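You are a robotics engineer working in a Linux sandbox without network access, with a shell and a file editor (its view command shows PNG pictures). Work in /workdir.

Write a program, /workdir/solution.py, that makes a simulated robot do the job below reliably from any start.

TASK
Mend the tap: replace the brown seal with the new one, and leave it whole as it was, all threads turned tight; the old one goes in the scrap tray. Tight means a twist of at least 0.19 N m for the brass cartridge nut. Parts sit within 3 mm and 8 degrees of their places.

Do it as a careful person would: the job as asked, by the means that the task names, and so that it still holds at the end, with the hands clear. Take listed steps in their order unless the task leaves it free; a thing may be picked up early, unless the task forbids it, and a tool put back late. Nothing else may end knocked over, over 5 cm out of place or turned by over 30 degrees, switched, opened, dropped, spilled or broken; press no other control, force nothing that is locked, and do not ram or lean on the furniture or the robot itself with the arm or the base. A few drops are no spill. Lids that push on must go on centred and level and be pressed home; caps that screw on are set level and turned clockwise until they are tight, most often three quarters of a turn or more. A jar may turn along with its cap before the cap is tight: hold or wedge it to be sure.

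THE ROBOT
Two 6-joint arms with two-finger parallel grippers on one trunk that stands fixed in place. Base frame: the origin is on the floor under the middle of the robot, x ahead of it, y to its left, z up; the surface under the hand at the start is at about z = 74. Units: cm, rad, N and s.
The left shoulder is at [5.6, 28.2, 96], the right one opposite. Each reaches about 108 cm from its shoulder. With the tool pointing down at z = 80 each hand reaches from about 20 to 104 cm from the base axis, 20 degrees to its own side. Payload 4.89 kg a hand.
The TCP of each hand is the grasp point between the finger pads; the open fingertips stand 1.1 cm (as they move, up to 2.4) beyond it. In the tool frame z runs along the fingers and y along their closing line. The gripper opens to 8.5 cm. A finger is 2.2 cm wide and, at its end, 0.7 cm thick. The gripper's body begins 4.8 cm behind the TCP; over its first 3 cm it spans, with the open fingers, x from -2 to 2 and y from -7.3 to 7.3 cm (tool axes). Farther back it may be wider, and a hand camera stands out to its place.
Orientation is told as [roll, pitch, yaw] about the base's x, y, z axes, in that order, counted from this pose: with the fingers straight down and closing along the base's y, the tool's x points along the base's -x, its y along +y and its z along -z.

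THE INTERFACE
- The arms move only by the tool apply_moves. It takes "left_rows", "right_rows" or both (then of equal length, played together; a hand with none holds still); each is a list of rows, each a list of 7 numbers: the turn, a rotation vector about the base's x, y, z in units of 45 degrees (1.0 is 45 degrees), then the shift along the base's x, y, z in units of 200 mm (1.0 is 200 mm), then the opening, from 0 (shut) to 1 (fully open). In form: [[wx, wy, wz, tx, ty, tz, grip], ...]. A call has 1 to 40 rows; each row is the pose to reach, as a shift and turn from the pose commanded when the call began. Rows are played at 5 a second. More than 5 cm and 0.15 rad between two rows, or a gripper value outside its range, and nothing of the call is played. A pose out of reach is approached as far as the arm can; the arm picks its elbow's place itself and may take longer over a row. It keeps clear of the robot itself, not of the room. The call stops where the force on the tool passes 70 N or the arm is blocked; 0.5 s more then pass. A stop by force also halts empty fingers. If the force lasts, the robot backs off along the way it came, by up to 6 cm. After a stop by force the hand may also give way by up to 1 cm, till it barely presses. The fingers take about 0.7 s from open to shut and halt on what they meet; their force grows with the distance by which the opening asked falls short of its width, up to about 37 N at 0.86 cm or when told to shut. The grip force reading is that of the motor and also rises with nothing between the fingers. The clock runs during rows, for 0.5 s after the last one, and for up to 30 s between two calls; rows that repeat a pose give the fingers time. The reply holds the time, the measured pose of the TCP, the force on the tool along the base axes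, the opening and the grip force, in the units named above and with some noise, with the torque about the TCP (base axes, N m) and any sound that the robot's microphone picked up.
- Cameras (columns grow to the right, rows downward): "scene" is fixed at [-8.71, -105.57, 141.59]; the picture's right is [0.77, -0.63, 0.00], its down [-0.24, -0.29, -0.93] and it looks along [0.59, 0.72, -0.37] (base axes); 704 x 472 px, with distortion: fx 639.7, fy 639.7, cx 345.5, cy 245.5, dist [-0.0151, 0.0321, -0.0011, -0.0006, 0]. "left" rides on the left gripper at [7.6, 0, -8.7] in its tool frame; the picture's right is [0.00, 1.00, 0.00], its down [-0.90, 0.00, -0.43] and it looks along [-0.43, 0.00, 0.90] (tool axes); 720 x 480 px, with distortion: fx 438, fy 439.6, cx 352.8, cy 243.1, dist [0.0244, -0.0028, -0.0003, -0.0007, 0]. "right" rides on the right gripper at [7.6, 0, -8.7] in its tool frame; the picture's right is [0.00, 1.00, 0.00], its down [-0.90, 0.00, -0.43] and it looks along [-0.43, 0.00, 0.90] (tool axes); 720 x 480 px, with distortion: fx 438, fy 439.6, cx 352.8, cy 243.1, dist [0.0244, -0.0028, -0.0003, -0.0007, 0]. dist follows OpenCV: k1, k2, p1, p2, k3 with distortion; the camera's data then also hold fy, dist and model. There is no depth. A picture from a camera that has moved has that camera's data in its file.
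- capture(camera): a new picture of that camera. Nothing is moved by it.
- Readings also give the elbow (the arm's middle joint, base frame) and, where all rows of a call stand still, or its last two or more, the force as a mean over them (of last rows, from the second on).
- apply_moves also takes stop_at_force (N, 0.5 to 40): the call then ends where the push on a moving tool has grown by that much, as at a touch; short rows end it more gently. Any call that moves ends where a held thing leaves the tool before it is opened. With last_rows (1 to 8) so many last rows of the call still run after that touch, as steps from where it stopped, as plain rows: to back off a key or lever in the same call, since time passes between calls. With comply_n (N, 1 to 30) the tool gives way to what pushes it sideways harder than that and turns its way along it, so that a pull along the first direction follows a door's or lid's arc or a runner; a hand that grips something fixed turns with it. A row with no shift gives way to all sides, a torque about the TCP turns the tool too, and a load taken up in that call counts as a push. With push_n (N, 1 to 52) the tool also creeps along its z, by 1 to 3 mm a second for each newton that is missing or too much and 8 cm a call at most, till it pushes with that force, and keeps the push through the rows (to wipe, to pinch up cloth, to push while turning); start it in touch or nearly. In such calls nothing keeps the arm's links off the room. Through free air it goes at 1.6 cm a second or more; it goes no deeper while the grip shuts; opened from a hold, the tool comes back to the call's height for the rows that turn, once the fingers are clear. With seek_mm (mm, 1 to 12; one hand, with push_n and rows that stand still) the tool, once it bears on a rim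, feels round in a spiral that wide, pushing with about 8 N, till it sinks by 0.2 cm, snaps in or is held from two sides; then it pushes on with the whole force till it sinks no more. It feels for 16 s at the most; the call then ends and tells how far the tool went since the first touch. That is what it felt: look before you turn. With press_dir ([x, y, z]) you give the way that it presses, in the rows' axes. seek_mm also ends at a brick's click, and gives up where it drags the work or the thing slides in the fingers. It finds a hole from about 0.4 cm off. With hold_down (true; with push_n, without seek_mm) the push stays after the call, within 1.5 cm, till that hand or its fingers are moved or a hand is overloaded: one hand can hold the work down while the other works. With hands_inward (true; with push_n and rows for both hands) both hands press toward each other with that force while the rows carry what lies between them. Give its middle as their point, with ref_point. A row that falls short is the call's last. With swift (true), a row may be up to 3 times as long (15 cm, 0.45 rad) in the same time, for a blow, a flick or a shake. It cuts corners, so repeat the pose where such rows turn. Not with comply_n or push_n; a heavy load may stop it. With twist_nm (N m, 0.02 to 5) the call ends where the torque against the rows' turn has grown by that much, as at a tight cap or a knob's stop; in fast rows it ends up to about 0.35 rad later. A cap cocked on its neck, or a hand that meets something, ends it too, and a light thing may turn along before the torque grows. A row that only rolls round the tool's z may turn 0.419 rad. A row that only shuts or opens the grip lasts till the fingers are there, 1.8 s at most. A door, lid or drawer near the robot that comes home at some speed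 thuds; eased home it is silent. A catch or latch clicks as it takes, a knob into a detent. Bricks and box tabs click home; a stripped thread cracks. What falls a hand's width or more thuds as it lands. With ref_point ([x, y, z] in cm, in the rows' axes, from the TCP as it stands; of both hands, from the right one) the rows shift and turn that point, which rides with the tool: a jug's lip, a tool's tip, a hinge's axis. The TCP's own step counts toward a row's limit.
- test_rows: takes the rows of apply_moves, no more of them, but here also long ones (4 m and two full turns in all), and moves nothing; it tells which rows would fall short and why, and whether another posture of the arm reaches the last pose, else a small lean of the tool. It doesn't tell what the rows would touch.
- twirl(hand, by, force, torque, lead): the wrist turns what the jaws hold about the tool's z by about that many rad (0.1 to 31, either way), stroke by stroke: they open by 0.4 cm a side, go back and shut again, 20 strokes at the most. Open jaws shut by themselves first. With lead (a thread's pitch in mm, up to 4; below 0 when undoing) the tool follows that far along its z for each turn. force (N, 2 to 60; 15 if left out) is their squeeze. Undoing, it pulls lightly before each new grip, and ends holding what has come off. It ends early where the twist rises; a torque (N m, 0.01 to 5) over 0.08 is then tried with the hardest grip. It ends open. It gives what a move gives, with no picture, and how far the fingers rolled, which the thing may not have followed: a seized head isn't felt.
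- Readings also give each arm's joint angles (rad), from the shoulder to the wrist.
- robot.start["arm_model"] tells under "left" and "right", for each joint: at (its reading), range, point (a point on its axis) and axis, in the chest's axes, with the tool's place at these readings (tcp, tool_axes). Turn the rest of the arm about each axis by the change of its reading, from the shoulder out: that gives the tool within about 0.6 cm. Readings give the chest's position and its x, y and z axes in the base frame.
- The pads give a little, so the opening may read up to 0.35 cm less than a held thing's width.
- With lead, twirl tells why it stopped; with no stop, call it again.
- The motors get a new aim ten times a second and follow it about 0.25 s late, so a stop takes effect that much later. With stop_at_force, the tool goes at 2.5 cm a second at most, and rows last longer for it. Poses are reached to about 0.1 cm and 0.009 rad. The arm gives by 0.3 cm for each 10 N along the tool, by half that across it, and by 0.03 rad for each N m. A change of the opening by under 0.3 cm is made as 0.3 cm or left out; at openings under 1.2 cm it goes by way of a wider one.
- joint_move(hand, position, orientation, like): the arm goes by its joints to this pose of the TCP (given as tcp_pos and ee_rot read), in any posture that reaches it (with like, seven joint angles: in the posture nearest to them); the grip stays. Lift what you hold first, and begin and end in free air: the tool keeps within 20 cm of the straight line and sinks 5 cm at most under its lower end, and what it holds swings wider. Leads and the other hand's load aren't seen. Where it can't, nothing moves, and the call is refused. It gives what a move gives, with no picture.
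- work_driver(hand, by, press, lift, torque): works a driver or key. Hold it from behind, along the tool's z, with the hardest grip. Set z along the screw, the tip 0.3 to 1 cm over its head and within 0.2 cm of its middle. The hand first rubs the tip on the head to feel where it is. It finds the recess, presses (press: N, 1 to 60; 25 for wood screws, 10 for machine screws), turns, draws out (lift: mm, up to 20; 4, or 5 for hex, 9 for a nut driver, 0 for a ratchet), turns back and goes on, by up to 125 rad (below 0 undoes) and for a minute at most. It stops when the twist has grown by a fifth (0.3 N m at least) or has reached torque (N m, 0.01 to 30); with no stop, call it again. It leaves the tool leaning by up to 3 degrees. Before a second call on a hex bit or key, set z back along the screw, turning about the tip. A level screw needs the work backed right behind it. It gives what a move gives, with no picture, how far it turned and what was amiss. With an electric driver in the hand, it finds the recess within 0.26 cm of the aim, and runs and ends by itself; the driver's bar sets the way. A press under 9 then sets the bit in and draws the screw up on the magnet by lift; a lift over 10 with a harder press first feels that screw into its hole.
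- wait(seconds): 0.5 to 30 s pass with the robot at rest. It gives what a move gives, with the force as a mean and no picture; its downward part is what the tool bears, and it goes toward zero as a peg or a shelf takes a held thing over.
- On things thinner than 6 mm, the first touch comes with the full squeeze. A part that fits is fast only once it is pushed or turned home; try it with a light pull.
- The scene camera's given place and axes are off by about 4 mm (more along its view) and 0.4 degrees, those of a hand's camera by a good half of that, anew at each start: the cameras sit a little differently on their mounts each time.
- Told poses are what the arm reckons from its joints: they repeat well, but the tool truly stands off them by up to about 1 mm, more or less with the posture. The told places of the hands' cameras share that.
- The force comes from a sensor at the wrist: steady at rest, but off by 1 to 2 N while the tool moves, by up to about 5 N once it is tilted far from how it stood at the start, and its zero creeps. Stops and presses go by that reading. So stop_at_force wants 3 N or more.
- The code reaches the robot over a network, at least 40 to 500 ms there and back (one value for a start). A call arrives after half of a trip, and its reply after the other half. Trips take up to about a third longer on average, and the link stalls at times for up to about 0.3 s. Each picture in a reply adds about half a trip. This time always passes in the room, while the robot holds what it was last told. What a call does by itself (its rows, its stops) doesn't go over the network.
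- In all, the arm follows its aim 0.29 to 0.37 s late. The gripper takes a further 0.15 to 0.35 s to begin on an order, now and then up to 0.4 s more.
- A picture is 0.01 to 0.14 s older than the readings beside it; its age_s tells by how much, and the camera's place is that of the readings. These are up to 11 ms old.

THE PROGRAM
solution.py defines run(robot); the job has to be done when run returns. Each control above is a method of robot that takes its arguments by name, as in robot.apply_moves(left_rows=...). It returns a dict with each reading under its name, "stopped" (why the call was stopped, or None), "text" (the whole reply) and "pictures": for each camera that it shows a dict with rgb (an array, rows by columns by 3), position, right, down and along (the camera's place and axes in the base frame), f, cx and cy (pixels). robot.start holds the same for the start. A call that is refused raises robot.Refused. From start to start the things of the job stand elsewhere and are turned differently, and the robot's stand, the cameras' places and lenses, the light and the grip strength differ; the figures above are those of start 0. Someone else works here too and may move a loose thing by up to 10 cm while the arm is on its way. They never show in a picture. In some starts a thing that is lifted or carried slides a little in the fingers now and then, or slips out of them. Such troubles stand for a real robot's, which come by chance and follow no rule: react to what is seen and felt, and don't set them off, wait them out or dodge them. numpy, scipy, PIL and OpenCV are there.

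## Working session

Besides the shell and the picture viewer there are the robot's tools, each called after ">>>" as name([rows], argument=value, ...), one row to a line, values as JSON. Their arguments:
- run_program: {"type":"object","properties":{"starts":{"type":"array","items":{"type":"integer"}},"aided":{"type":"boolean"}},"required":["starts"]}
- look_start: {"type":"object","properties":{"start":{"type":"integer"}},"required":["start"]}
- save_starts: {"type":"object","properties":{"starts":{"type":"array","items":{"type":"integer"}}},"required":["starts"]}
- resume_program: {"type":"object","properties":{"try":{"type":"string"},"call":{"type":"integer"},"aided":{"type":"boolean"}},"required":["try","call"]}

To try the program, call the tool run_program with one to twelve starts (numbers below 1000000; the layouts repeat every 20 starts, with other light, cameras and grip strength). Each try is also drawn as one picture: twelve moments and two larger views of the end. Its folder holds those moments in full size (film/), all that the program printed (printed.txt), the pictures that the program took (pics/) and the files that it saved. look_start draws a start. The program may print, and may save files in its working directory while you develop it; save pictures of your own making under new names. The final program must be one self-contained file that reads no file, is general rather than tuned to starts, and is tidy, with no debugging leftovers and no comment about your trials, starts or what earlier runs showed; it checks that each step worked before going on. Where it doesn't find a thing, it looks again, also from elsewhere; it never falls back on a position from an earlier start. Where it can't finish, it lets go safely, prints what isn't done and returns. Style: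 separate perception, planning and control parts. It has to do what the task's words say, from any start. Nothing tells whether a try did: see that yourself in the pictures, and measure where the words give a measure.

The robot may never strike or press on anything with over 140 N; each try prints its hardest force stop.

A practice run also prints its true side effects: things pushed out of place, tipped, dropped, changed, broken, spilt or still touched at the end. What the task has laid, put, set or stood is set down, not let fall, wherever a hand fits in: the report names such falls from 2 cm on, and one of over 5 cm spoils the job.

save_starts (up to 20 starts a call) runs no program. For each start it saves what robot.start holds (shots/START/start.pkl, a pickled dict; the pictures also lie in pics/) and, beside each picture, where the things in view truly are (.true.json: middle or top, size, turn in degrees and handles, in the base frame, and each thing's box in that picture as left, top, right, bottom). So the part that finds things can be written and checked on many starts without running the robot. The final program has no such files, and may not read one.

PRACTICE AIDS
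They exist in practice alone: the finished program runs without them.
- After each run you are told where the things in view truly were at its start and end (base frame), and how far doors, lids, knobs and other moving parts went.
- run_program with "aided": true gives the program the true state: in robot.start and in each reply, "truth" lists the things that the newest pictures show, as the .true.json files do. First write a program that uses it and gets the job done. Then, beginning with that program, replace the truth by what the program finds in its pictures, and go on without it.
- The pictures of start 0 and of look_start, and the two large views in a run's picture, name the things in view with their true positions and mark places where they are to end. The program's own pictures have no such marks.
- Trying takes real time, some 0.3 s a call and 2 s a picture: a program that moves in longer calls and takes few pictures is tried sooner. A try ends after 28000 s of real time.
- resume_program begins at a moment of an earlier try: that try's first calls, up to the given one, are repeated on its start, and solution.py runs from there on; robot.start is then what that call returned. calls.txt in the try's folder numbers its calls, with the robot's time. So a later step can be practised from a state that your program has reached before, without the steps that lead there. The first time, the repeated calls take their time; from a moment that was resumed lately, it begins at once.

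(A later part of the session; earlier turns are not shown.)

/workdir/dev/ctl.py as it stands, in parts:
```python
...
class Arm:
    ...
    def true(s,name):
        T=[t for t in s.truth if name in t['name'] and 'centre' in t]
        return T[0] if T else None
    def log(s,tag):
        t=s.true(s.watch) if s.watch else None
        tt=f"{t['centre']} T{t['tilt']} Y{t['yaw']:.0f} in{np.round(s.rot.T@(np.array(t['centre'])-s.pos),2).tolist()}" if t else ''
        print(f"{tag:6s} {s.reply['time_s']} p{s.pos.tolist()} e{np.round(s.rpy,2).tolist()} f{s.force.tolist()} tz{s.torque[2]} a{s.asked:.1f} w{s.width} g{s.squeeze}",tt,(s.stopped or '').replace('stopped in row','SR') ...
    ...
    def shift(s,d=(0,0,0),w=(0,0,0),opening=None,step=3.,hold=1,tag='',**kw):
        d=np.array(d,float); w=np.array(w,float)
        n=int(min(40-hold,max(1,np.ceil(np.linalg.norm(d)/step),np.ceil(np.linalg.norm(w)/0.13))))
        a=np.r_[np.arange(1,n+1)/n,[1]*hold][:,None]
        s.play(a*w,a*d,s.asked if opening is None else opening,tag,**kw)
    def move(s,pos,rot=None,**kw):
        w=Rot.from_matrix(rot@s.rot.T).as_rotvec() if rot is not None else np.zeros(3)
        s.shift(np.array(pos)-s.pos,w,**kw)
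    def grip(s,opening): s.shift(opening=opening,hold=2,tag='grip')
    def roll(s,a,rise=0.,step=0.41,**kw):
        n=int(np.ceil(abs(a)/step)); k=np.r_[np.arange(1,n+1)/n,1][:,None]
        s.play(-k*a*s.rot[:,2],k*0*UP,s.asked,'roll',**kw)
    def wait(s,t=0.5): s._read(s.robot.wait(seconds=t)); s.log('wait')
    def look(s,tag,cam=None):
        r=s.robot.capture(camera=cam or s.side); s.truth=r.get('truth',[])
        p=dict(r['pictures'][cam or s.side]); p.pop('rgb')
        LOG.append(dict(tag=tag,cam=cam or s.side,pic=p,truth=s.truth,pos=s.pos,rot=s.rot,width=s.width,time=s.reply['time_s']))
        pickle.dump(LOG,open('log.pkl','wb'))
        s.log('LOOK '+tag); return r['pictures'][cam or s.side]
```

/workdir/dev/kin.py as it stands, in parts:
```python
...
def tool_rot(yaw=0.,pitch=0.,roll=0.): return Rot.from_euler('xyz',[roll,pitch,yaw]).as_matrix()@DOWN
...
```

```bash
cd /workdir; grep -n "50[0-9]\.[0-9] s" runs/027_start0/calls.txt; grep "64[0-9]\.[0-9] s" runs/027_start2/calls.txt
cat > dev/e.py <<'E'
def run(robot):
    R=Arm(robot,'right'); R.watch='nut'; R.asked=0
    R.look('a')
    R.roll(-1.4,step=0.2)
    for k in range(16):
        R.roll(-0.1,step=0.04)
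        if R.torque[2]>0.45: break
    R.wait(2)
    for k in range(7): R.roll(0.1,step=0.04)
    for k in range(10):
        R.roll(-0.1,step=0.04)
        if R.torque[2]>0.45: break
E
cat > dev/go.sh <<'E'
#!/bin/bash
cd /workdir; cat dev/ctl.py dev/e.py > solution.py
E
chmod +x dev/go.sh; dev/go.sh
```

```text
285:285 500.6 s apply_moves
286:286 501.8 s apply_moves
287:287 503.6 s apply_moves
288:288 504.8 s apply_moves
289:289 507.0 s apply_moves
290:290 508.4 s apply_moves
291:291 509.7 s apply_moves
310 641.0 s apply_moves
311 642.7 s apply_moves
312 644.4 s apply_moves
313 645.8 s wait
314 646.3 s capture
315 648.7 s apply_moves
```

>>> resume_program(try="027_start0", call=288, aided=true)

```text
start 0: the program ran to its end; ended at 548 s after 27 calls; force stops 0; side effects: tap nut is still touched; picture: runs/028_start0/film.png
truly, at the start (base frame, cm): new seal middle [73.6, -24.3, 75.7], turned -114.0 degrees; chrome spout middle [65.0, 7.6, 81.0], turned -140.0 degrees; white bearing ring middle [68.0, 4.0, 83.2], turned -90.0 degrees; chrome dome middle [68.0, 4.0, 85.4], turned -90.0 degrees; tap lever middle [64.7, 4.0, 88.7], turned -90.0 degrees; brown seal middle [68.0, 4.0, 79.0], turned -90.0 degrees; scrap tray top [71.0, 34.0, 74.4], turned -90.0 degrees; scrap tray middle [71.0, 34.0, 75.2], turned -90.0 degrees; seal rest middle [73.6, -24.3, 74.7], turned -114.0 degrees
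truly, at the end (base frame, cm): new seal middle [68.0, 3.9, 79.0], turned -91.0 degrees; chrome spout middle [65.1, 7.6, 81.0], turned -141.0 degrees; white bearing ring middle [68.0, 4.0, 83.2], turned -91.0 degrees; chrome dome middle [53.0, 28.0, 75.8], turned -90.0 degrees; blue cartridge middle [68.0, 4.0, 86.0], turned -90.0 degrees; brass cartridge nut middle [68.0, 4.0, 85.0], turned -92.0 degrees; tap lever middle [37.8, 4.0, 75.3], turned -90.0 degrees; brown seal middle [71.1, 33.2, 74.7], turned -90.0 degrees; scrap tray top [71.1, 34.0, 74.4], turned -90.0 degrees; seal rest middle [73.8, -24.3, 74.7], turned -114.0 degrees; scrap tray middle [71.1, 34.0, 75.2], turned -90.0 degrees; flow meter middle [61.2, 60.9, 79.3], turned -90.0 degrees; tap leaflet middle [92.2, -32.3, 87.3], turned -86.0 degrees; flow meter middle [61.2, 67.5, 79.3], turned -90.0 degrees
   522.5 p[67.98, 3.93, 86.42] e[-0.0, 0.0, 0.19] f[0.5, -1.0, -0.2] tz0.71 a0.0 w4.88 g36.5 [68.0, 4.0, 85.0] T0 Y-85 in[-0.03, 0.07, 1.42]  
roll   524.1 p[67.97, 3.93, 86.42] e[-0.0, 0.0, 0.27] f[0.6, -1.1, 0.3] tz-0.02 a0.0 w4.88 g36.2 [68.0, 4.0, 85.0] T0 Y-80 in[-0.05, 0.06, 1.42]  
roll   525.7 p[67.97, 3.93, 86.42] e[-0.0, -0.0, 0.37] f[0.0, -2.1, -0.2] tz-0.02 a0.0 w4.88 g36.6 [68.0, 4.0, 85.0] T0 Y-74 in[-0.05, 0.06, 1.42]  
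roll   527.3 p[67.97, 3.93, 86.42] e[0.0, -0.0, 0.47] f[-0.4, 0.2, -0.3] tz0.04 a0.0 w4.88 g36.5 [68.0, 4.0, 85.0] T0 Y-69 in[-0.06, 0.05, 1.42]  
roll   528.9 p[67.97, 3.92, 86.42] e[-0.0, -0.0, 0.57] f[0.0, -1.9, 0.3] tz-0.02 a0.0 w4.88 g36.4 [68.0, 4.0, 85.0] T0 Y-63 in[-0.07, 0.05, 1.42]  
roll   530.4 p[67.97, 3.92, 86.42] e[-0.0, -0.0, 0.67] f[1.2, -2.9, 0.5] tz-0.03 a0.0 w4.88 g36.0 [68.0, 4.0, 85.0] T0 Y-57 in[-0.07, 0.05, 1.42]  
roll   532.0 p[67.96, 3.92, 86.42] e[-0.0, -0.0, 0.77] f[1.6, -1.8, -0.5] tz-0.03 a0.0 w4.88 g36.7 [68.0, 4.0, 85.1] T0 Y-52 in[-0.08, 0.03, 1.32]  
roll   533.6 p[67.97, 3.91, 86.41] e[0.0, -0.0, 0.87] f[-1.7, -0.2, 0.7] tz0.06 a0.0 w4.88 g36.9 [68.0, 4.0, 85.1] T0 Y-46 in[-0.09, 0.03, 1.31]  
roll   535.2 p[67.97, 3.92, 86.4] e[-0.0, -0.0, 0.77] f[1.3, -1.7, 0.1] tz-0.04 a0.0 w4.88 g36.7 [68.0, 4.0, 85.1] T0 Y-52 in[-0.07, 0.04, 1.3]  
roll   536.7 p[67.96, 3.92, 86.39] e[-0.0, -0.0, 0.67] f[1.0, -0.6, -0.4] tz0.02 a0.0 w4.88 g36.6 [68.0, 4.0, 85.0] T0 Y-58 in[-0.08, 0.04, 1.39]  
roll   538.3 p[67.96, 3.92, 86.39] e[-0.0, -0.0, 0.57] f[0.2, 0.7, -0.2] tz0.05 a0.0 w4.88 g36.6 [68.0, 4.0, 85.0] T0 Y-64 in[-0.07, 0.05, 1.39]  
roll   539.9 p[67.96, 3.92, 86.39] e[0.0, -0.0, 0.47] f[-1.1, 0.4, -0.5] tz0.05 a0.0 w4.88 g36.7 [68.0, 4.0, 85.0] T0 Y-69 in[-0.07, 0.05, 1.39]  
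roll   541.5 p[67.97, 3.95, 86.4] e[0.0, -0.0, 0.37] f[0.4, 0.5, -0.3] tz0.01 a0.0 w4.88 g36.1 [68.0, 4.0, 85.0] T0 Y-75 in[-0.04, 0.04, 1.4]  
roll   543.0 p[67.97, 3.96, 86.4] e[-0.0, -0.0, 0.27] f[0.4, -1.2, 0.1] tz-0.02 a0.0 w4.88 g36.3 [68.0, 4.0, 85.0] T0 Y-81 in[-0.04, 0.03, 1.4]  
roll   544.6 p[67.97, 3.96, 86.39] e[0.0, -0.0, 0.17] f[0.7, 0.7, -0.1] tz-0.01 a0.0 w4.88 g36.2 [68.0, 4.0, 85.0] T0 Y-87 in[-0.03, 0.03, 1.39]  
roll   546.2 p[67.97, 3.96, 86.39] e[-0.0, -0.0, 0.08] f[0.3, -1.0, -0.4] tz0.21 a0.0 w4.88 g36.4 [68.0, 4.0, 85.0] T0 Y-92 in[-0.03, 0.04, 1.39]  
roll   547.8 p[67.95, 3.96, 86.39] e[-0.0, -0.0, -0.0] f[-0.3, -0.8, -0.1] tz0.77 a0.0 w4.92 g36.9 [68.0, 4.0, 85.0] T0 Y-92 in[-0.05, 0.04, 1.39]
```

```bash
cd /workdir; head -14 runs/028_start0/printed.txt | cut -c1-170
```

```text
LOOK a 504.8 p[67.99, 3.95, 86.57] e[0.0, 0.0, 2.37] f[0.8, 0.0, 0.5] tz0.04 a0.0 w4.88 g35.8 [68.0, 4.0, 85.1] T0 Y40 in[-0.03, -0.04, 1.47]  
roll   507.3 p[67.99, 3.95, 86.53] e[-0.0, 0.0, 0.97] f[1.4, 0.1, 2.4] tz0.03 a0.0 w4.88 g36.4 [68.0, 4.0, 85.1] T0 Y-40 in[-0.05, 0.02, 1.43]  
roll   508.9 p[67.97, 3.95, 86.51] e[-0.0, 0.0, 0.87] f[2.1, -1.2, 1.6] tz-0.04 a0.0 w4.88 g36.7 [68.0, 4.0, 85.1] T0 Y-46 in[-0.06, 0.01, 1.41]  
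roll   510.5 p[67.98, 3.94, 86.5] e[0.0, 0.0, 0.77] f[-0.7, 0.4, 3.5] tz0.06 a0.0 w4.88 g36.7 [68.0, 4.0, 85.1] T0 Y-52 in[-0.06, 0.03, 1.4]  
roll   512.1 p[67.97, 3.94, 86.48] e[0.0, 0.0, 0.67] f[-1.0, 0.6, 2.6] tz0.04 a0.0 w4.88 g36.3 [68.0, 4.0, 85.0] T0 Y-57 in[-0.06, 0.03, 1.48]  
roll   513.6 p[67.97, 3.94, 86.46] e[-0.0, 0.0, 0.57] f[-0.1, -1.9, 3.5] tz0.0 a0.0 w4.88 g36.8 [68.0, 4.0, 85.0] T0 Y-63 in[-0.06, 0.04, 1.46]  
roll   515.2 p[67.98, 3.93, 86.44] e[-0.0, 0.0, 0.47] f[1.1, -1.1, 0.2] tz-0.01 a0.0 w4.88 g36.8 [68.0, 4.0, 85.0] T0 Y-69 in[-0.05, 0.06, 1.44]  
roll   516.8 p[67.98, 3.93, 86.43] e[-0.0, 0.0, 0.37] f[-0.3, 1.1, -0.4] tz0.06 a0.0 w4.88 g36.3 [68.0, 4.0, 85.0] T0 Y-75 in[-0.04, 0.06, 1.43]  
roll   518.4 p[67.98, 3.93, 86.43] e[-0.0, 0.0, 0.28] f[0.7, 0.7, -0.4] tz0.04 a0.0 w4.88 g36.3 [68.0, 4.0, 85.0] T0 Y-80 in[-0.04, 0.06, 1.43]  
roll   519.9 p[67.97, 3.93, 86.42] e[-0.0, 0.0, 0.19] f[0.5, -1.2, -0.3] tz0.77 a0.0 w4.88 g36.7 [68.0, 4.0, 85.0] T0 Y-85 in[-0.04, 0.07, 1.42]  
wait   522.5 p[67.98, 3.93, 86.42] e[-0.0, 0.0, 0.19] f[0.5, -1.0, -0.2] tz0.71 a0.0 w4.88 g36.5 [68.0, 4.0, 85.0] T0 Y-85 in[-0.03, 0.07, 1.42]  
roll   524.1 p[67.97, 3.93, 86.42] e[-0.0, 0.0, 0.27] f[0.6, -1.1, 0.3] tz-0.02 a0.0 w4.88 g36.2 [68.0, 4.0, 85.0] T0 Y-80 in[-0.05, 0.06, 1.42]  
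roll   525.7 p[67.97, 3.93, 86.42] e[-0.0, -0.0, 0.37] f[0.0, -2.1, -0.2] tz-0.02 a0.0 w4.88 g36.6 [68.0, 4.0, 85.0] T0 Y-74 in[-0.05, 0.06, 1.42]  
roll   527.3 p[67.97, 3.93, 86.42] e[0.0, -0.0, 0.47] f[-0.4, 0.2, -0.3] tz0.04 a0.0 w4.88 g36.5 [68.0, 4.0, 85.0] T0 Y-69 in[-0.06, 0.05, 1.42]  
```

```bash
cd /workdir; for s in 0 1 5; do n=$(grep -n "LOOK nut over tap" runs/027_start$s/printed.txt | cut -d: -f1); sed -n "$n,$((n+22))p" runs/027_start$s/printed.txt | cut -c1-175; echo; done; python - <<'E'
import pickle
for s in (0,2):
    L=pickle.load(open(f'runs/027_start{s}/log.pkl','rb'))
    for l in L:
        for t in l['truth']:
            if 'blue cart' in t['name'] and 'centre' in t: print(s,l['tag'],t['centre'],t['yaw'],t['tilt'],t['foot_top_z'],end=' | ')
E
```

```text
LOOK nut over tap 423.8 p[67.95, 3.95, 95.03] e[-0.0, 0.0, 0.0] f[-0.4, -0.6, -1.5] tz0.01 a0.0 w4.88 g36.1 [67.9, 4.0, 93.4] T0 Y-38 in[0.05, 0.05, 1.63]  
OFFSET nut [ 0.05  0.05 -0.  ]
       425.1 p[68.04, 3.87, 92.43] e[-0.0, 0.0, -0.01] f[-0.2, -0.6, -0.8] tz0.0 a0.0 w4.88 g37.2 [68.0, 3.9, 90.9] T0 Y-39 in[0.04, 0.03, 1.53]  
lower  428.7 p[68.05, 3.95, 87.32] e[-0.0, 0.0, -0.01] f[-2.1, -1.0, -1.5] tz0.01 a0.0 w4.88 g36.3 [68.0, 4.0, 85.7] T0 Y-39 in[0.05, 0.05, 1.62] SR 15  force on the tool chan
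LOOK nut seated True 428.7 p[68.05, 3.95, 87.32] e[-0.0, 0.0, -0.01] f[-2.1, -1.0, -1.5] tz0.01 a0.0 w4.88 g36.3 [68.1, 4.0, 86.1] T0 Y-39 in[-0.05, 0.05, 1.22] SR 15  force o
grip   430.7 p[68.09, 3.95, 87.65] e[-0.0, -0.0, -0.01] f[-0.2, -0.5, -0.6] tz0.0 a6.2 w6.22 g0.0 [68.0, 4.0, 85.6] T0 Y-41 in[0.09, 0.05, 2.05]  
roll   432.9 p[68.11, 3.95, 87.65] e[0.0, 0.0, 2.36] f[-0.2, -0.8, -0.4] tz0.0 a6.2 w6.22 g0.1 [68.0, 4.0, 85.6] T0 Y-41 in[-0.12, 0.03, 2.05]  
       434.0 p[67.97, 3.92, 87.15] e[-0.01, 0.0, 2.37] f[-0.1, -0.3, 0.3] tz0.0 a6.2 w6.22 g0.1 [68.0, 4.0, 85.6] T0 Y-41 in[-0.04, -0.07, 1.55]  
grip   436.0 p[67.97, 3.93, 87.16] e[-0.0, 0.0, 2.37] f[0.2, -0.2, 2.5] tz0.01 a0.0 w4.92 g36.7 [68.0, 4.0, 85.6] T0 Y-40 in[-0.03, -0.06, 1.56]  
       437.2 p[67.97, 3.93, 87.16] e[-0.0, 0.0, 2.37] f[-0.1, -0.7, 4.6] tz0.0 a0.0 w4.92 g36.7 [68.0, 4.0, 85.6] T0 Y-40 in[-0.03, -0.06, 1.56]  
roll   440.6 p[68.0, 3.96, 87.06] e[0.0, 0.0, -2.37] f[0.7, -0.9, 2.7] tz0.04 a0.0 w4.92 g36.7 [68.0, 4.0, 85.5] T0 Y48 in[0.02, -0.03, 1.56]  
grip   442.3 p[67.99, 3.96, 86.95] e[0.01, 0.0, -2.37] f[0.1, -0.5, -0.2] tz0.0 a6.2 w6.25 g0.1 [68.0, 4.0, 85.5] T0 Y48 in[0.03, -0.03, 1.45]  
roll   445.7 p[68.0, 3.96, 86.97] e[-0.01, 0.0, 2.37] f[-0.1, -0.3, -0.5] tz0.01 a6.2 w6.25 g0.0 [68.0, 4.0, 85.5] T0 Y48 in[-0.04, -0.01, 1.47]  
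       446.9 p[67.99, 3.96, 87.07] e[0.0, 0.01, 2.37] f[0.1, -0.4, -0.6] tz-0.01 a6.2 w6.25 g0.2 [68.0, 4.0, 85.5] T0 Y48 in[-0.03, -0.04, 1.57]  
grip   449.3 p[67.99, 3.96, 87.07] e[0.0, 0.0, 2.37] f[-0.2, -0.2, -0.7] tz0.0 a0.0 w4.92 g36.6 [68.0, 4.0, 85.5] T0 Y48 in[-0.03, -0.04, 1.57]  
       450.5 p[67.99, 3.96, 87.07] e[0.0, 0.0, 2.37] f[-1.0, -0.6, 3.2] tz0.0 a0.0 w4.92 g36.0 [68.0, 4.0, 85.5] T0 Y48 in[-0.03, -0.04, 1.57]  
roll   453.9 p[67.99, 3.96, 86.97] e[0.0, -0.01, -2.37] f[1.1, -2.5, 3.0] tz0.03 a0.0 w4.92 g36.0 [68.0, 4.0, 85.4] T0 Y137 in[0.05, -0.02, 1.57]  
grip   455.6 p[67.99, 3.98, 86.85] e[0.01, -0.01, -2.37] f[0.0, -0.5, -0.2] tz0.0 a6.2 w6.25 g0.0 [68.0, 4.0, 85.4] T0 Y136 in[0.03, -0.02, 1.45]  
roll   459.0 p[67.97, 3.95, 86.89] e[0.0, 0.01, 2.37] f[-0.1, -0.7, -0.5] tz0.0 a6.2 w6.25 g0.1 [68.0, 4.0, 85.4] T0 Y136 in[-0.03, -0.06, 1.49]  
       460.2 p[67.99, 3.91, 86.89] e[0.0, -0.0, 2.37] f[0.0, -0.9, -0.4] tz0.0 a6.2 w6.25 g0.1 [68.0, 4.0, 85.4] T0 Y136 in[-0.05, -0.08, 1.49]  
grip   462.6 p[68.01, 3.93, 86.9] e[0.0, -0.0, 2.37] f[0.1, -0.8, -0.3] tz0.0 a0.0 w4.92 g36.6 [68.0, 4.0, 85.4] T0 Y136 in[-0.05, -0.05, 1.5]  
       463.8 p[68.01, 3.93, 86.9] e[0.0, -0.0, 2.37] f[-0.2, -1.0, 2.2] tz-0.01 a0.0 w4.92 g36.8 [68.0, 4.0, 85.4] T0 Y136 in[-0.05, -0.05, 1.5]  
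roll   467.2 p[68.04, 3.99, 86.78] e[0.0, -0.0, -2.38] f[0.5, 3.6, -0.1] tz0.05 a0.0 w4.92 g36.6 [68.0, 4.0, 85.3] T0 Y-136 in[-0.02, -0.03, 1.48]  

LOOK nut over tap 461.3 p[67.9, -5.98, 95.0] e[0.0, 0.0, 0.0] f[0.0, -0.6, -0.3] tz0.0 a0.0 w4.92 g37.9 [68.0, -6.0, 93.5] T0 Y-36 in[-0.1, -0.02, 1.5]  
OFFSET nut [-0.1  -0.02 -0.  ]
       462.8 p[67.82, -5.92, 92.52] e[0.0, 0.0, -0.0] f[0.0, -0.2, -0.5] tz0.01 a0.0 w4.92 g38.4 [67.9, -6.0, 91.0] T0 Y-36 in[-0.08, -0.08, 1.52]  
lower  466.7 p[67.91, -5.93, 87.19] e[0.0, -0.0, -0.0] f[0.1, -0.9, 1.6] tz0.02 a0.0 w4.92 g38.6 [68.0, -6.0, 85.7] T0 Y-36 in[-0.09, -0.08, 1.49] SR 16  force on the tool cha
LOOK nut seated True 466.7 p[67.91, -5.93, 87.19] e[0.0, -0.0, -0.0] f[0.1, -0.9, 1.6] tz0.02 a0.0 w4.92 g38.6 [68.0, -6.0, 85.7] T0 Y-36 in[-0.09, -0.08, 1.49] SR 16  force o
grip   468.9 p[67.91, -5.93, 87.19] e[0.0, -0.0, -0.0] f[0.0, -0.8, 0.3] tz0.02 a6.2 w6.19 g0.0 [68.0, -6.0, 85.7] T0 Y-36 in[-0.09, -0.08, 1.49]  
roll   471.1 p[67.92, -5.93, 87.19] e[-0.0, -0.0, 2.37] f[-0.3, -0.9, 0.7] tz0.02 a6.2 w6.19 g0.0 [68.0, -6.0, 85.7] T0 Y-36 in[0.11, -0.0, 1.49]  
       472.4 p[67.92, -5.93, 87.2] e[-0.0, -0.0, 2.37] f[-0.2, -1.0, 0.8] tz0.01 a6.2 w6.19 g0.0 [68.0, -6.0, 85.7] T0 Y-36 in[0.11, -0.0, 1.5]  
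grip   474.4 p[67.93, -5.92, 87.21] e[-0.0, -0.0, 2.37] f[-0.1, -1.0, 3.3] tz0.02 a0.0 w4.92 g38.7 [68.0, -6.0, 85.6] T0 Y-36 in[0.11, 0.01, 1.61]  
       475.7 p[67.93, -5.92, 87.21] e[-0.0, -0.0, 2.37] f[-1.1, -1.3, 5.5] tz0.03 a0.0 w4.92 g38.4 [68.0, -6.0, 85.6] T0 Y-36 in[0.11, 0.01, 1.61]  
roll   479.1 p[67.94, -5.98, 87.1] e[-0.0, 0.0, -2.37] f[0.5, -0.4, 3.0] tz0.06 a0.0 w4.92 g38.8 [68.0, -6.0, 85.5] T0 Y53 in[0.02, 0.06, 1.6]  
grip   480.9 p[67.94, -5.95, 87.0] e[-0.0, 0.0, -2.37] f[0.6, -0.2, 0.7] tz0.03 a6.2 w6.19 g0.1 [68.0, -6.0, 85.5] T0 Y53 in[0.0, 0.08, 1.5]  
roll   484.3 p[67.94, -5.95, 86.99] e[0.0, 0.0, 2.37] f[-0.1, -0.4, 0.3] tz0.0 a6.2 w6.19 g0.1 [68.0, -6.0, 85.5] T0 Y53 in[0.08, -0.01, 1.49]  
       485.6 p[67.94, -5.96, 87.0] e[0.0, 0.0, 2.37] f[-0.2, -0.7, 0.3] tz0.01 a6.2 w6.19 g0.0 [68.0, -6.0, 85.5] T0 Y53 in[0.07, -0.01, 1.5]  
grip   488.0 p[67.96, -5.94, 87.03] e[-0.0, 0.0, 2.37] f[3.4, -0.7, 0.1] tz0.02 a0.0 w4.88 g38.3 [68.0, -6.0, 85.5] T0 Y53 in[0.07, 0.02, 1.53]  
       489.2 p[67.96, -5.94, 87.03] e[0.0, 0.0, 2.37] f[2.9, -0.6, 1.8] tz0.02 a0.0 w4.88 g39.3 [68.0, -6.0, 85.5] T0 Y53 in[0.07, 0.01, 1.53]  
roll   492.7 p[67.97, -5.94, 86.92] e[-0.0, 0.0, -2.38] f[4.3, 0.2, 0.4] tz0.05 a0.0 w4.88 g38.5 [68.0, -6.0, 85.4] T0 Y141 in[-0.02, 0.07, 1.52]  
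grip   495.2 p[67.97, -5.94, 86.91] e[-0.0, 0.0, -2.38] f[0.2, -0.4, 0.3] tz0.02 a6.2 w6.19 g0.1 [68.0, -6.0, 85.4] T0 Y141 in[-0.02, 0.07, 1.51]  
roll   498.6 p[67.88, -5.94, 86.96] e[-0.0, -0.0, 2.37] f[0.0, -0.8, 0.3] tz0.02 a6.2 w6.19 g0.1 [68.0, -6.0, 85.4] T0 Y141 in[0.13, -0.04, 1.56]  
       499.9 p[67.87, -5.94, 86.95] e[-0.0, -0.0, 2.36] f[-0.4, -0.8, 0.6] tz0.01 a6.2 w6.19 g0.0 [68.0, -6.0, 85.4] T0 Y141 in[0.14, -0.05, 1.55]  
grip   501.7 p[67.91, -5.91, 86.97] e[-0.0, -0.0, 2.36] f[0.5, 2.2, 1.9] tz0.0 a0.0 w4.88 g38.5 [68.0, -6.0, 85.4] T0 Y141 in[0.13, 0.01, 1.57]  
       502.9 p[67.91, -5.91, 86.97] e[-0.0, -0.0, 2.36] f[-0.1, 2.2, 4.3] tz0.0 a0.0 w4.88 g37.6 [68.0, -6.0, 85.4] T0 Y141 in[0.13, 0.01, 1.57]  
roll   506.4 p[67.92, -5.99, 86.83] e[-0.0, 0.0, -2.37] f[-0.6, -0.3, 2.8] tz0.07 a0.0 w4.88 g37.5 [68.0, -6.0, 85.3] T0 Y-131 in[0.05, 0.07, 1.53]  

LOOK nut over tap 487.7 p[68.08, -6.08, 95.02] e[-0.0, -0.0, 0.0] f[-0.5, 0.2, -1.0] tz0.01 a0.0 w4.91 g32.2 [68.1, -6.1, 93.4] T1 Y-36 in[-0.01, -0.01, 1.62]  
OFFSET nut [-0.02 -0.02  0.  ]
       489.6 p[67.88, -5.98, 92.47] e[0.0, 0.01, 0.0] f[0.2, 0.0, -0.3] tz0.01 a0.0 w4.91 g31.9 [67.9, -6.0, 90.9] T0 Y-36 in[-0.03, -0.02, 1.57]  
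lower  493.5 p[68.02, -6.01, 87.28] e[0.0, 0.0, 0.0] f[0.3, 0.0, 0.8] tz0.0 a0.0 w4.91 g31.3 [68.0, -6.0, 85.7] T0 Y-36 in[0.01, 0.01, 1.58] SR 16  force on the tool changed b
LOOK nut seated True 493.5 p[68.02, -6.01, 87.28] e[0.0, 0.0, 0.0] f[0.3, 0.0, 0.8] tz0.0 a0.0 w4.91 g31.3 [68.0, -6.0, 85.7] T0 Y-36 in[0.01, 0.01, 1.58] SR 16  force on the 
grip   496.1 p[68.02, -6.01, 87.28] e[0.0, 0.0, 0.0] f[0.4, 0.1, -0.1] tz0.02 a6.2 w6.2 g0.0 [68.0, -6.0, 85.7] T0 Y-36 in[0.01, 0.01, 1.58]  
roll   498.5 p[68.03, -6.01, 87.26] e[0.01, -0.0, 2.37] f[-0.1, 0.1, 0.4] tz0.03 a6.2 w6.2 g0.0 [68.0, -6.0, 85.7] T0 Y-36 in[-0.03, 0.0, 1.56]  
       499.9 p[68.02, -6.01, 87.16] e[-0.0, 0.0, 2.37] f[0.2, 0.2, 0.1] tz0.02 a6.2 w6.2 g0.0 [68.0, -6.0, 85.7] T0 Y-36 in[-0.02, 0.01, 1.46]  
grip   501.9 p[68.02, -6.01, 87.17] e[0.0, 0.0, 2.37] f[0.0, 0.1, 0.3] tz0.0 a0.0 w4.91 g31.5 [68.0, -6.0, 85.7] T0 Y-36 in[-0.02, 0.01, 1.47]  
       503.2 p[68.02, -6.01, 87.17] e[-0.0, 0.0, 2.37] f[-0.3, 0.1, 2.5] tz0.01 a0.0 w4.91 g31.6 [68.0, -6.0, 85.7] T0 Y-36 in[-0.02, 0.01, 1.47]  
roll   506.9 p[68.01, -6.01, 87.06] e[-0.0, -0.0, -2.37] f[0.4, -0.1, 0.6] tz0.03 a0.0 w4.91 g31.8 [68.0, -6.0, 85.5] T0 Y52 in[0.0, -0.01, 1.56]  
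grip   509.1 p[68.01, -6.01, 87.06] e[-0.0, -0.0, -2.37] f[-0.3, -0.4, -0.1] tz0.0 a6.2 w6.2 g0.1 [68.0, -6.0, 85.5] T0 Y52 in[0.0, -0.01, 1.56]  
roll   512.7 p[68.0, -6.02, 87.04] e[0.01, 0.0, 2.37] f[0.3, -0.3, -0.3] tz0.0 a6.2 w6.2 g0.1 [68.0, -6.0, 85.5] T0 Y52 in[-0.02, -0.03, 1.54]  
       514.0 p[68.01, -6.05, 87.05] e[-0.0, -0.0, 2.37] f[0.2, -0.2, -0.1] tz0.0 a6.2 w6.2 g0.0 [68.0, -6.0, 85.5] T0 Y52 in[-0.04, -0.02, 1.55]  
grip   516.2 p[68.01, -6.05, 87.05] e[-0.0, -0.0, 2.37] f[0.4, -0.1, 0.2] tz0.0 a0.0 w4.88 g31.7 [68.0, -6.0, 85.5] T0 Y52 in[-0.04, -0.02, 1.55]  
       517.6 p[68.01, -6.05, 87.05] e[-0.0, -0.0, 2.37] f[-0.8, -0.4, 4.3] tz-0.01 a0.0 w4.88 g31.8 [68.0, -6.0, 85.5] T0 Y52 in[-0.04, -0.02, 1.55]  
roll   521.6 p[68.02, -6.01, 86.92] e[-0.0, 0.0, -2.38] f[-0.8, 2.6, 3.4] tz0.02 a0.0 w4.88 g31.3 [68.0, -6.0, 85.4] T0 Y140 in[-0.01, -0.02, 1.52]  
grip   523.6 p[68.02, -6.07, 86.84] e[-0.0, 0.0, -2.37] f[0.6, 0.2, 0.1] tz0.01 a6.2 w6.24 g0.1 [68.0, -6.0, 85.4] T0 Y141 in[0.03, -0.06, 1.44]  
roll   527.2 p[68.04, -6.08, 86.83] e[0.0, -0.0, 2.37] f[-0.4, 0.3, -0.2] tz-0.01 a6.2 w6.24 g0.1 [68.0, -6.0, 85.4] T0 Y141 in[-0.08, -0.04, 1.43]  
       528.6 p[67.99, -6.0, 86.97] e[-0.0, 0.0, 2.37] f[0.0, -0.5, -0.3] tz0.0 a6.2 w6.24 g0.0 [68.0, -6.0, 85.4] T0 Y141 in[0.01, 0.0, 1.57]  
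grip   531.3 p[67.99, -6.01, 86.97] e[-0.0, 0.0, 2.37] f[0.2, -0.4, 0.0] tz-0.03 a0.0 w4.88 g31.8 [68.0, -6.0, 85.4] T0 Y141 in[0.0, -0.01, 1.57]  
       532.6 p[67.99, -6.01, 86.97] e[-0.0, 0.0, 2.37] f[-0.6, 0.0, 2.2] tz-0.01 a0.0 w4.88 g31.5 [68.0, -6.0, 85.4] T0 Y141 in[0.0, -0.01, 1.57]  
roll   536.7 p[67.99, -6.03, 86.83] e[-0.0, 0.0, -2.37] f[0.1, 0.3, -0.1] tz0.01 a0.0 w4.88 g32.1 [68.0, -6.0, 85.3] T0 Y-131 in[0.02, -0.01, 1.53]  

0 dome search [68.0, 4.0, 86.0] -90.0 0 [82.8, 89.2] | 0 dome under hand [68.0, 4.0, 86.0] -90.0 0 [82.8, 89.2] | 0 dome gripped [68.0, 4.0, 86.0] -90.0 0 [82.8, 89.2] | 0 dome lifted [68.0, 4.0, 86.0] -90.0 0 [82.8, 89.2] | 0 nut search [68.0, 4.0, 86.0] -90.0 0 [82.8, 89.2] | 0 nut gripped [68.0, 4.0, 86.0] -90.0 0 [82.8, 89.2] | 0 nut lifted [68.0, 4.0, 86.0] -90.0 0 [82.8, 89.2] | 0 bearing search [68.0, 4.0, 86.0] -90.0 0 [82.8, 89.2] | 0 bearing under hand [68.0, 4.0, 86.0] -90.0 0 [82.8, 89.2] | 0 bearing gripped [68.0, 4.0, 86.0] -90.0 0 [82.8, 89.2] | 0 bearing lifted [68.0, 4.0, 86.0] -90.0 0 [82.8, 89.2] | 0 spout search [68.0, 4.0, 86.0] -90.0 0 [82.8, 89.2] | 0 spout under hand [68.0, 4.0, 86.0] -90.0 0 [82.8, 89.2] | 0 spout gripped [68.0, 4.0, 86.0] -90.0 0 [82.8, 89.2] | 0 old seal above [68.0, 4.0, 86.0] -90.0 0 [82.8, 89.2] | 0 old seal 86 [68.0, 4.0, 86.0] -90.0 0 [82.8, 89.2] | 0 old seal 93 [68.0, 4.0, 86.0] -90.0 0 [82.8, 89.2] | 0 seal search [68.0, 4.0, 86.0] -90.0 0 [82.8, 89.2] | 0 seal over stem [68.0, 4.0, 86.0] -90.0 0 [82.8, 89.2] | 0 seal popped [68.0, 4.0, 86.0] -90.0 0 [82.8, 89.2] | 0 seal seated True [68.0, 4.0, 86.0] -90.0 0 [82.8, 89.2] | 0 seal after [68.0, 4.0, 86.0] -90.0 0 [82.8, 89.2] | 0 spout seated True [68.0, 4.0, 86.0] -90.0 0 [82.8, 89.2] | 0 bearing search [68.0, 4.0, 86.0] -90.0 0 [82.8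, 89.2] | 0 bearing over tap [68.0, 4.0, 86.0] -90.0 0 [82.8, 89.2] | 0 bearing seated True [68.0, 4.0, 86.0] -90.0 0 [82.8, 89.2] | 0 nut search [68.0, 4.0, 86.0] -90.0 0 [82.8, 89.2] | 0 nut over tap [68.0, 4.0, 86.0] -90.0 0 [82.8, 89.2] | 0 nut seated True [68.0, 4.0, 86.0] -90.0 0 [82.8, 89.2] | 0 nut tight [68.0, 4.0, 86.0] -90.0 0 [82.8, 89.2] | 0 dome over tap [68.0, 4.0, 86.0] -90.0 0 [82.8, 89.2] | 0 dome seated True [68.0, 4.0, 86.0] -90.0 0 [82.8, 89.2] | 2 dome search [68.0, -1.0, 86.0] -90.0 0 [82.8, 89.2] | 2 dome under hand [68.0, -1.0, 86.0] -90.0 0 [82.8, 89.2] | 2 dome gripped [68.0, -1.0, 86.0] -90.0 0 [82.8, 89.2] | 2 dome lifted [68.0, -1.0, 86.0] -90.0 0 [82.8, 89.2] | 2 nut search [68.0, -1.0, 86.0] -90.0 0 [82.8, 89.2] | 2 nut gripped [68.0, -1.0, 86.0] -90.0 0 [82.8, 89.2] | 2 nut lifted [68.0, -1.0, 86.0] -90.0 0 [82.8, 89.2] | 2 bearing search [68.0, -1.0, 86.0] -90.0 0 [82.8, 89.2] | 2 bearing under hand [68.0, -1.0, 86.0] -90.0 0 [82.8, 89.2] | 2 bearing gripped [68.0, -1.0, 86.0] -90.0 0 [82.8, 89.2] | 2 bearing lifted [68.0, -1.0, 86.0] -90.0 0 [82.8, 89.2] | 2 spout search [68.0, -1.0, 86.0] -90.0 0 [82.8, 89.2] | 2 spout under hand [68.0, -1.0, 86.0] -90.0 0 [82.8, 89.2] | 2 spout gripped [68.0, -1.0, 86.0] -90.0 0 [82.8, 89.2] | 2 spout LOST [67.9, -0.9, 86.1] -90.0 3 [82.7, 89.4] | 2 spout search [67.9, -0.9, 86.1] -90.0 3 [82.7, 89.4] | 2 spout under hand [67.9, -0.9, 86.1] -90.0 3 [82.7, 89.4] | 2 old seal above [67.9, -0.9, 86.1] -90.0 3 [82.7, 89.4] | 2 old seal 86 [67.9, -0.9, 86.1] -90.0 3 [82.7, 89.4] | 2 old seal 93 [67.9, -0.9, 86.1] -90.0 3 [82.7, 89.4] | 2 seal search [67.9, -0.9, 86.1] -90.0 3 [82.7, 89.4] | 2 seal over stem [67.9, -0.9, 86.1] -90.0 3 [82.7, 89.4] | 2 seal popped [67.9, -0.9, 86.1] -90.0 3 [82.7, 89.4] | 2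 seal seated True [67.9, -0.9, 86.1] -90.0 3 [82.7, 89.4] | 2 seal after [67.9, -0.9, 86.1] -90.0 3 [82.7, 89.4] | 2 spout seated True [67.9, -0.9, 86.1] -90.0 3 [82.7, 89.4] | 2 bearing search [67.9, -0.9, 86.1] -90.0 3 [82.7, 89.4] | 2 bearing over tap [67.9, -0.9, 86.1] -90.0 3 [82.7, 89.4] | 2 bearing seated True [67.9, -0.9, 86.1] -90.0 3 [82.7, 89.4] | 2 nut search [67.9, -0.9, 86.1] -90.0 3 [82.7, 89.4] | 2 nut over tap [67.9, -0.9, 86.1] -90.0 3 [82.7, 89.4] | 2 nut seated True [67.9, -0.9, 86.1] -90.0 3 [82.8, 89.4] | 2 nut tight [68.0, -1.0, 86.0] -90.0 0 [82.8, 89.3] | 2 dome over tap [68.0, -1.0, 86.0] -90.0 0 [82.8, 89.3] | 2 dome seated True [68.0, -1.0, 86.0] -90.0 0 [82.8, 89.3] | 
```

```bash
cd /workdir; grep -A6 "^AXIS" runs/027_start0/printed.txt | cut -c1-150; grep " 9[0-5]\.[0-9] s" runs/027_start0/calls.txt
cat > dev/e.py <<'E'
def prof(R,step,n,stop=0.6):
    out=[]
    for k in range(n):
        R.roll(step,step=0.04); t=R.true('nut'); out.append(f"{t['yaw']:.0f}:{R.torque[2]:.2f}")
        if abs(R.torque[2])>stop: break
    return ' '.join(out)
def run(robot):
    R=Arm(robot,'right'); R.watch='nut'; R.asked=0
    R.look('a'); S=[]
    S.append(prof(R,0.08,4))
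    S.append(prof(R,-0.08,6))
    S.append(prof(R,0.08,11))
    S.append(prof(R,-0.08,12))
    S.append(prof(R,0.08,6))
    print('\n'*40+'\n'.join(S))
E
dev/go.sh
```

```text
AXIS [68.01  3.95]
roll   89.3 p[68.0, 3.99, 86.44] e[0.0, -0.0, -2.37] f[-0.1, -0.1, 0.0] tz0.0 a6.2 w6.25 g0.1 [68.0, 4.0, 85.0] T0 Y-90 in[0.01, -0.01, 1.44]  
       90.5 p[68.03, 3.95, 86.57] e[0.01, 0.0, -2.37] f[-0.2, 0.0, -0.4] tz0.0 a6.2 w6.25 g0.1 [68.0, 4.0, 85.0] T0 Y-90 in[0.01, -0.07, 1.57]  
grip   92.9 p[68.0, 3.98, 86.58] e[0.01, 0.0, -2.37] f[-0.1, -0.3, 0.0] tz-0.02 a0.0 w4.92 g36.0 [68.0, 4.0, 85.0] T0 Y-90 in[0.01, -0.03, 1.58]  
roll   94.3 p[68.0, 3.98, 86.58] e[0.01, 0.0, -2.28] f[-0.3, 0.5, -0.2] tz-0.35 a0.0 w4.92 g36.0 [68.0, 4.0, 85.1] T0 Y-85 in[0.01, -0.02, 1.48]  
roll   95.7 p[68.0, 3.98, 86.58] e[0.01, 0.01, -2.18] f[0.0, 0.3, -0.4] tz-0.28 a0.0 w4.92 g36.4 [68.0, 4.0, 85.1] T0 Y-79 in[0.01, -0.02, 1.48]  
roll   97.0 p[68.0, 3.99, 86.59] e[0.0, 0.0, -2.07] f[0.1, -0.2, -0.3] tz-0.2 a0.0 w4.92 g36.2 [68.0, 4.0, 85.1] T0 Y-73 in[0.01, -0.01, 1.49]  
60 90.5 s apply_moves
61 92.9 s apply_moves
62 94.3 s apply_moves
63 95.7 s apply_moves
```

>>> resume_program(try="027_start0", call=61, aided=true)

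```text
start 0: the program ran to its end; ended at 145 s after 39 calls; force stops 0; side effects: tap nut is still touched; picture: runs/029_start0/film.png
truly, at the start (base frame, cm): new seal middle [73.6, -24.3, 75.7], turned -114.0 degrees; chrome spout middle [65.0, 7.6, 81.0], turned -140.0 degrees; white bearing ring middle [68.0, 4.0, 83.2], turned -90.0 degrees; chrome dome middle [68.0, 4.0, 85.4], turned -90.0 degrees; tap lever middle [64.7, 4.0, 88.7], turned -90.0 degrees; brown seal middle [68.0, 4.0, 79.0], turned -90.0 degrees; scrap tray top [71.0, 34.0, 74.4], turned -90.0 degrees; scrap tray middle [71.0, 34.0, 75.2], turned -90.0 degrees; seal rest middle [73.6, -24.3, 74.7], turned -114.0 degrees
truly, at the end (base frame, cm): new seal middle [73.6, -24.3, 75.7], turned -114.0 degrees; chrome spout middle [65.0, 7.6, 81.0], turned -140.0 degrees; white bearing ring middle [68.0, 4.0, 83.2], turned -90.0 degrees; chrome dome middle [53.0, 28.0, 75.8], turned -90.0 degrees; blue cartridge middle [68.0, 4.0, 86.0], turned -90.0 degrees; brass cartridge nut middle [68.0, 4.0, 85.1], turned -64.0 degrees; tap lever middle [37.8, 4.0, 75.3], turned -90.0 degrees; brown seal middle [68.0, 4.0, 79.0], turned -90.0 degrees; scrap tray top [71.0, 34.0, 74.4], turned -90.0 degrees; seal rest middle [73.6, -24.3, 74.7], turned -114.0 degrees; scrap tray middle [71.0, 34.0, 75.2], turned -90.0 degrees; flow meter middle [61.2, 60.9, 79.3], turned -90.0 degrees; tap leaflet middle [92.2, -32.3, 87.3], turned -86.0 degrees; flow meter middle [61.2, 67.5, 79.3], turned -90.0 degrees
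] T0 Y-55 in[-0.02, -0.01, 1.51]  
roll   127.5 p[68.01, 4.01, 86.61] e[0.0, 0.0, -1.97] f[-2.7, 1.6, 0.1] tz0.03 a0.0 w4.92 g35.5 [68.0, 4.0, 85.1] T0 Y-60 in[-0.02, -0.01, 1.51]  
roll   128.9 p[68.01, 4.01, 86.61] e[0.0, 0.0, -2.04] f[-0.2, -0.5, 0.0] tz0.07 a0.0 w4.92 g35.6 [68.0, 4.0, 85.1] T0 Y-64 in[-0.02, -0.01, 1.51]  
roll   130.2 p[68.02, 4.01, 86.61] e[0.0, 0.0, -2.12] f[0.0, 0.0, -0.3] tz0.12 a0.0 w4.92 g35.1 [68.0, 4.0, 85.1] T0 Y-68 in[-0.03, -0.02, 1.51]  
roll   131.6 p[68.03, 4.01, 86.61] e[0.0, 0.0, -2.2] f[0.4, -0.2, -0.1] tz0.2 a0.0 w4.92 g36.0 [68.0, 4.0, 85.1] T0 Y-73 in[-0.03, -0.03, 1.51]  
roll   133.0 p[68.03, 4.0, 86.6] e[0.0, 0.0, -2.28] f[0.2, -0.6, -0.2] tz0.24 a0.0 w4.92 g35.3 [68.0, 4.0, 85.1] T0 Y-78 in[-0.03, -0.03, 1.5]  
roll   134.4 p[68.03, 4.0, 86.6] e[0.01, 0.0, -2.36] f[0.0, -0.7, -0.2] tz0.29 a0.0 w4.92 g35.3 [68.0, 4.0, 85.1] T0 Y-82 in[-0.03, -0.03, 1.5]  
roll   135.8 p[68.04, 4.0, 86.6] e[0.01, 0.0, -2.44] f[0.5, -0.4, -0.4] tz0.33 a0.0 w4.92 g35.5 [68.0, 4.0, 85.1] T0 Y-86 in[-0.03, -0.04, 1.5]  
roll   137.1 p[68.04, 4.0, 86.6] e[0.01, 0.0, -2.51] f[0.8, -1.0, -0.3] tz0.73 a0.0 w4.92 g35.5 [68.0, 4.0, 85.0] T0 Y-90 in[-0.04, -0.03, 1.6]  
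roll   138.5 p[68.04, 4.0, 86.6] e[0.01, 0.0, -2.46] f[-0.1, 0.0, -0.2] tz-0.36 a0.0 w4.92 g35.4 [68.0, 4.0, 85.1] T0 Y-88 in[-0.04, -0.04, 1.5]  
roll   139.9 p[68.03, 4.0, 86.6] e[0.01, 0.0, -2.38] f[-0.3, 0.1, -0.5] tz-0.34 a0.0 w4.92 g35.5 [68.0, 4.0, 85.1] T0 Y-83 in[-0.03, -0.03, 1.5]  
roll   141.2 p[68.03, 4.0, 86.6] e[0.01, 0.0, -2.3] f[-0.5, 0.2, -0.2] tz-0.27 a0.0 w4.92 g36.0 [68.0, 4.0, 85.1] T0 Y-78 in[-0.02, -0.04, 1.5]  
roll   142.6 p[68.02, 4.01, 86.61] e[0.01, 0.0, -2.22] f[-0.1, -0.2, -0.8] tz-0.21 a0.0 w4.92 g35.7 [68.0, 4.0, 85.1] T0 Y-74 in[-0.03, -0.02, 1.51]  
roll   144.0 p[68.02, 4.01, 86.61] e[0.01, 0.0, -2.14] f[-0.3, 0.0, -0.3] tz-0.15 a0.0 w4.92 g36.4 [68.0, 4.0, 85.1] T0 Y-69 in[-0.03, -0.02, 1.51]  
roll   145.4 p[68.01, 4.01, 86.61] e[0.01, 0.0, -2.06] f[-0.2, 0.1, -0.8] tz-0.09 a0.0 w4.92 g35.6 [68.0, 4.0, 85.1] T0 Y-64 in[-0.02, -0.02, 1.51]  








































-86:-0.36 -81:-0.31 -76:-0.25 -72:-0.18
-76:0.22 -80:0.28 -85:0.34 -89:0.34 -90:0.50 -90:0.74
-88:-0.36 -83:-0.34 -79:-0.28 -74:-0.22 -69:-0.15 -64:-0.09 -59:-0.01 -55:-0.05 -50:-0.04 -46:-0.05 -41:-0.04
-46:0.03 -50:0.03 -55:0.03 -60:0.03 -64:0.07 -68:0.12 -73:0.20 -78:0.24 -82:0.29 -86:0.33 -90:0.73
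-88:-0.36 -83:-0.34 -78:-0.27 -74:-0.21 -69:-0.15 -64:-0.09
```

```bash
cd /workdir; grep " 42[3-5]\.[0-9] s" runs/027_start0/calls.txt
cat > dev/e.py <<'E'
OUT=[]
class Track:
    def __init__(s,R): s.R=R; s.y=R.true('nut')['yaw']; s.a=0
    def __call__(s,expect):
        y=s.R.true('nut')['yaw']; d=y-s.y; d=(d-np.degrees(expect)+180)%360-180+np.degrees(expect); s.a+=d; s.y=y; return -s.a
def screw(R,tap,label,regrip=True):
    T=Track(R); out=[label,'y0 %.0f z%.1f'%(T.y,R.true('nut')['centre'][2])]
    if regrip: R.grip(6.2)
    for k in range(5):
        if R.asked>0:
            R.roll(2.37-R.rpy[2]); R.move([*tap,87.15-k*0.11],tool_rot(2.37)); R.grip(0); R.shift([0,0,-0.15])
        a=-2.37-R.rpy[2]; R.roll(a); out.append('%.0f:%.1f'%(T(a),R.true('nut')['centre'][2])); R.grip(6.2)
    R.roll(4.74); R.move([*tap,86.6],tool_rot(2.37)); R.grip(0); R.shift([0,0,-0.1])
    a=-np.radians(max(1,1390-T(0))); R.roll(max(a,-3.)); T(max(a,-3))
    for k in range(22):
        R.roll(-0.1,step=0.05); out.append('%.0f:%.1f:%.2f'%(T(-0.1),R.true('nut')['centre'][2],R.torque[2]))
        if R.torque[2]>0.45: break
    OUT.append(' '.join(out)+' yaw %.0f'%T.y)
    R.roll(0.02); R.grip(6.2)
def unscrew(R,tap,last=0.):
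    turned=0
    for k in range(6):
        R.roll(-2.37-R.rpy[2]); R.move([*tap,86.5+turned*0.15/(2*np.pi)],tool_rot(-2.37))
        R.grip(0); R.shift([0,0,0.12])
        a=(2.37 if k<5 else last)-R.rpy[2]
        R.roll(a); turned+=a
        if k<5: R.grip(6.2)
    R.shift([0,0,1.5],step=0.3,stop_at_force=6)
def run(robot):
    R=Arm(robot,'right'); R.watch='nut'; R.asked=0; tap=np.array([68.0,3.97])
    R.look('a')
    R.move([*tap,92.5],tool_rot(0)); R.move([*tap,87.6],tool_rot(0),step=0.4); R.grip(6.2); screw(R,tap,'drop')
    unscrew(R,tap,1.0); R.look('b'); R.shift([0,0,-2],step=0.15,stop_at_force=3); screw(R,tap,'touch')
    unscrew(R,tap,2.37); R.look('b'); R.shift([0,0,-2],step=0.15,stop_at_force=3); R.shift([0,0,-0.1]); screw(R,tap,'hold',False)
    print('\n'*40+'\n'.join(OUT))
E
dev/go.sh
```

```text
249 423.8 s apply_moves
250 423.9 s capture
251 425.1 s apply_moves
```

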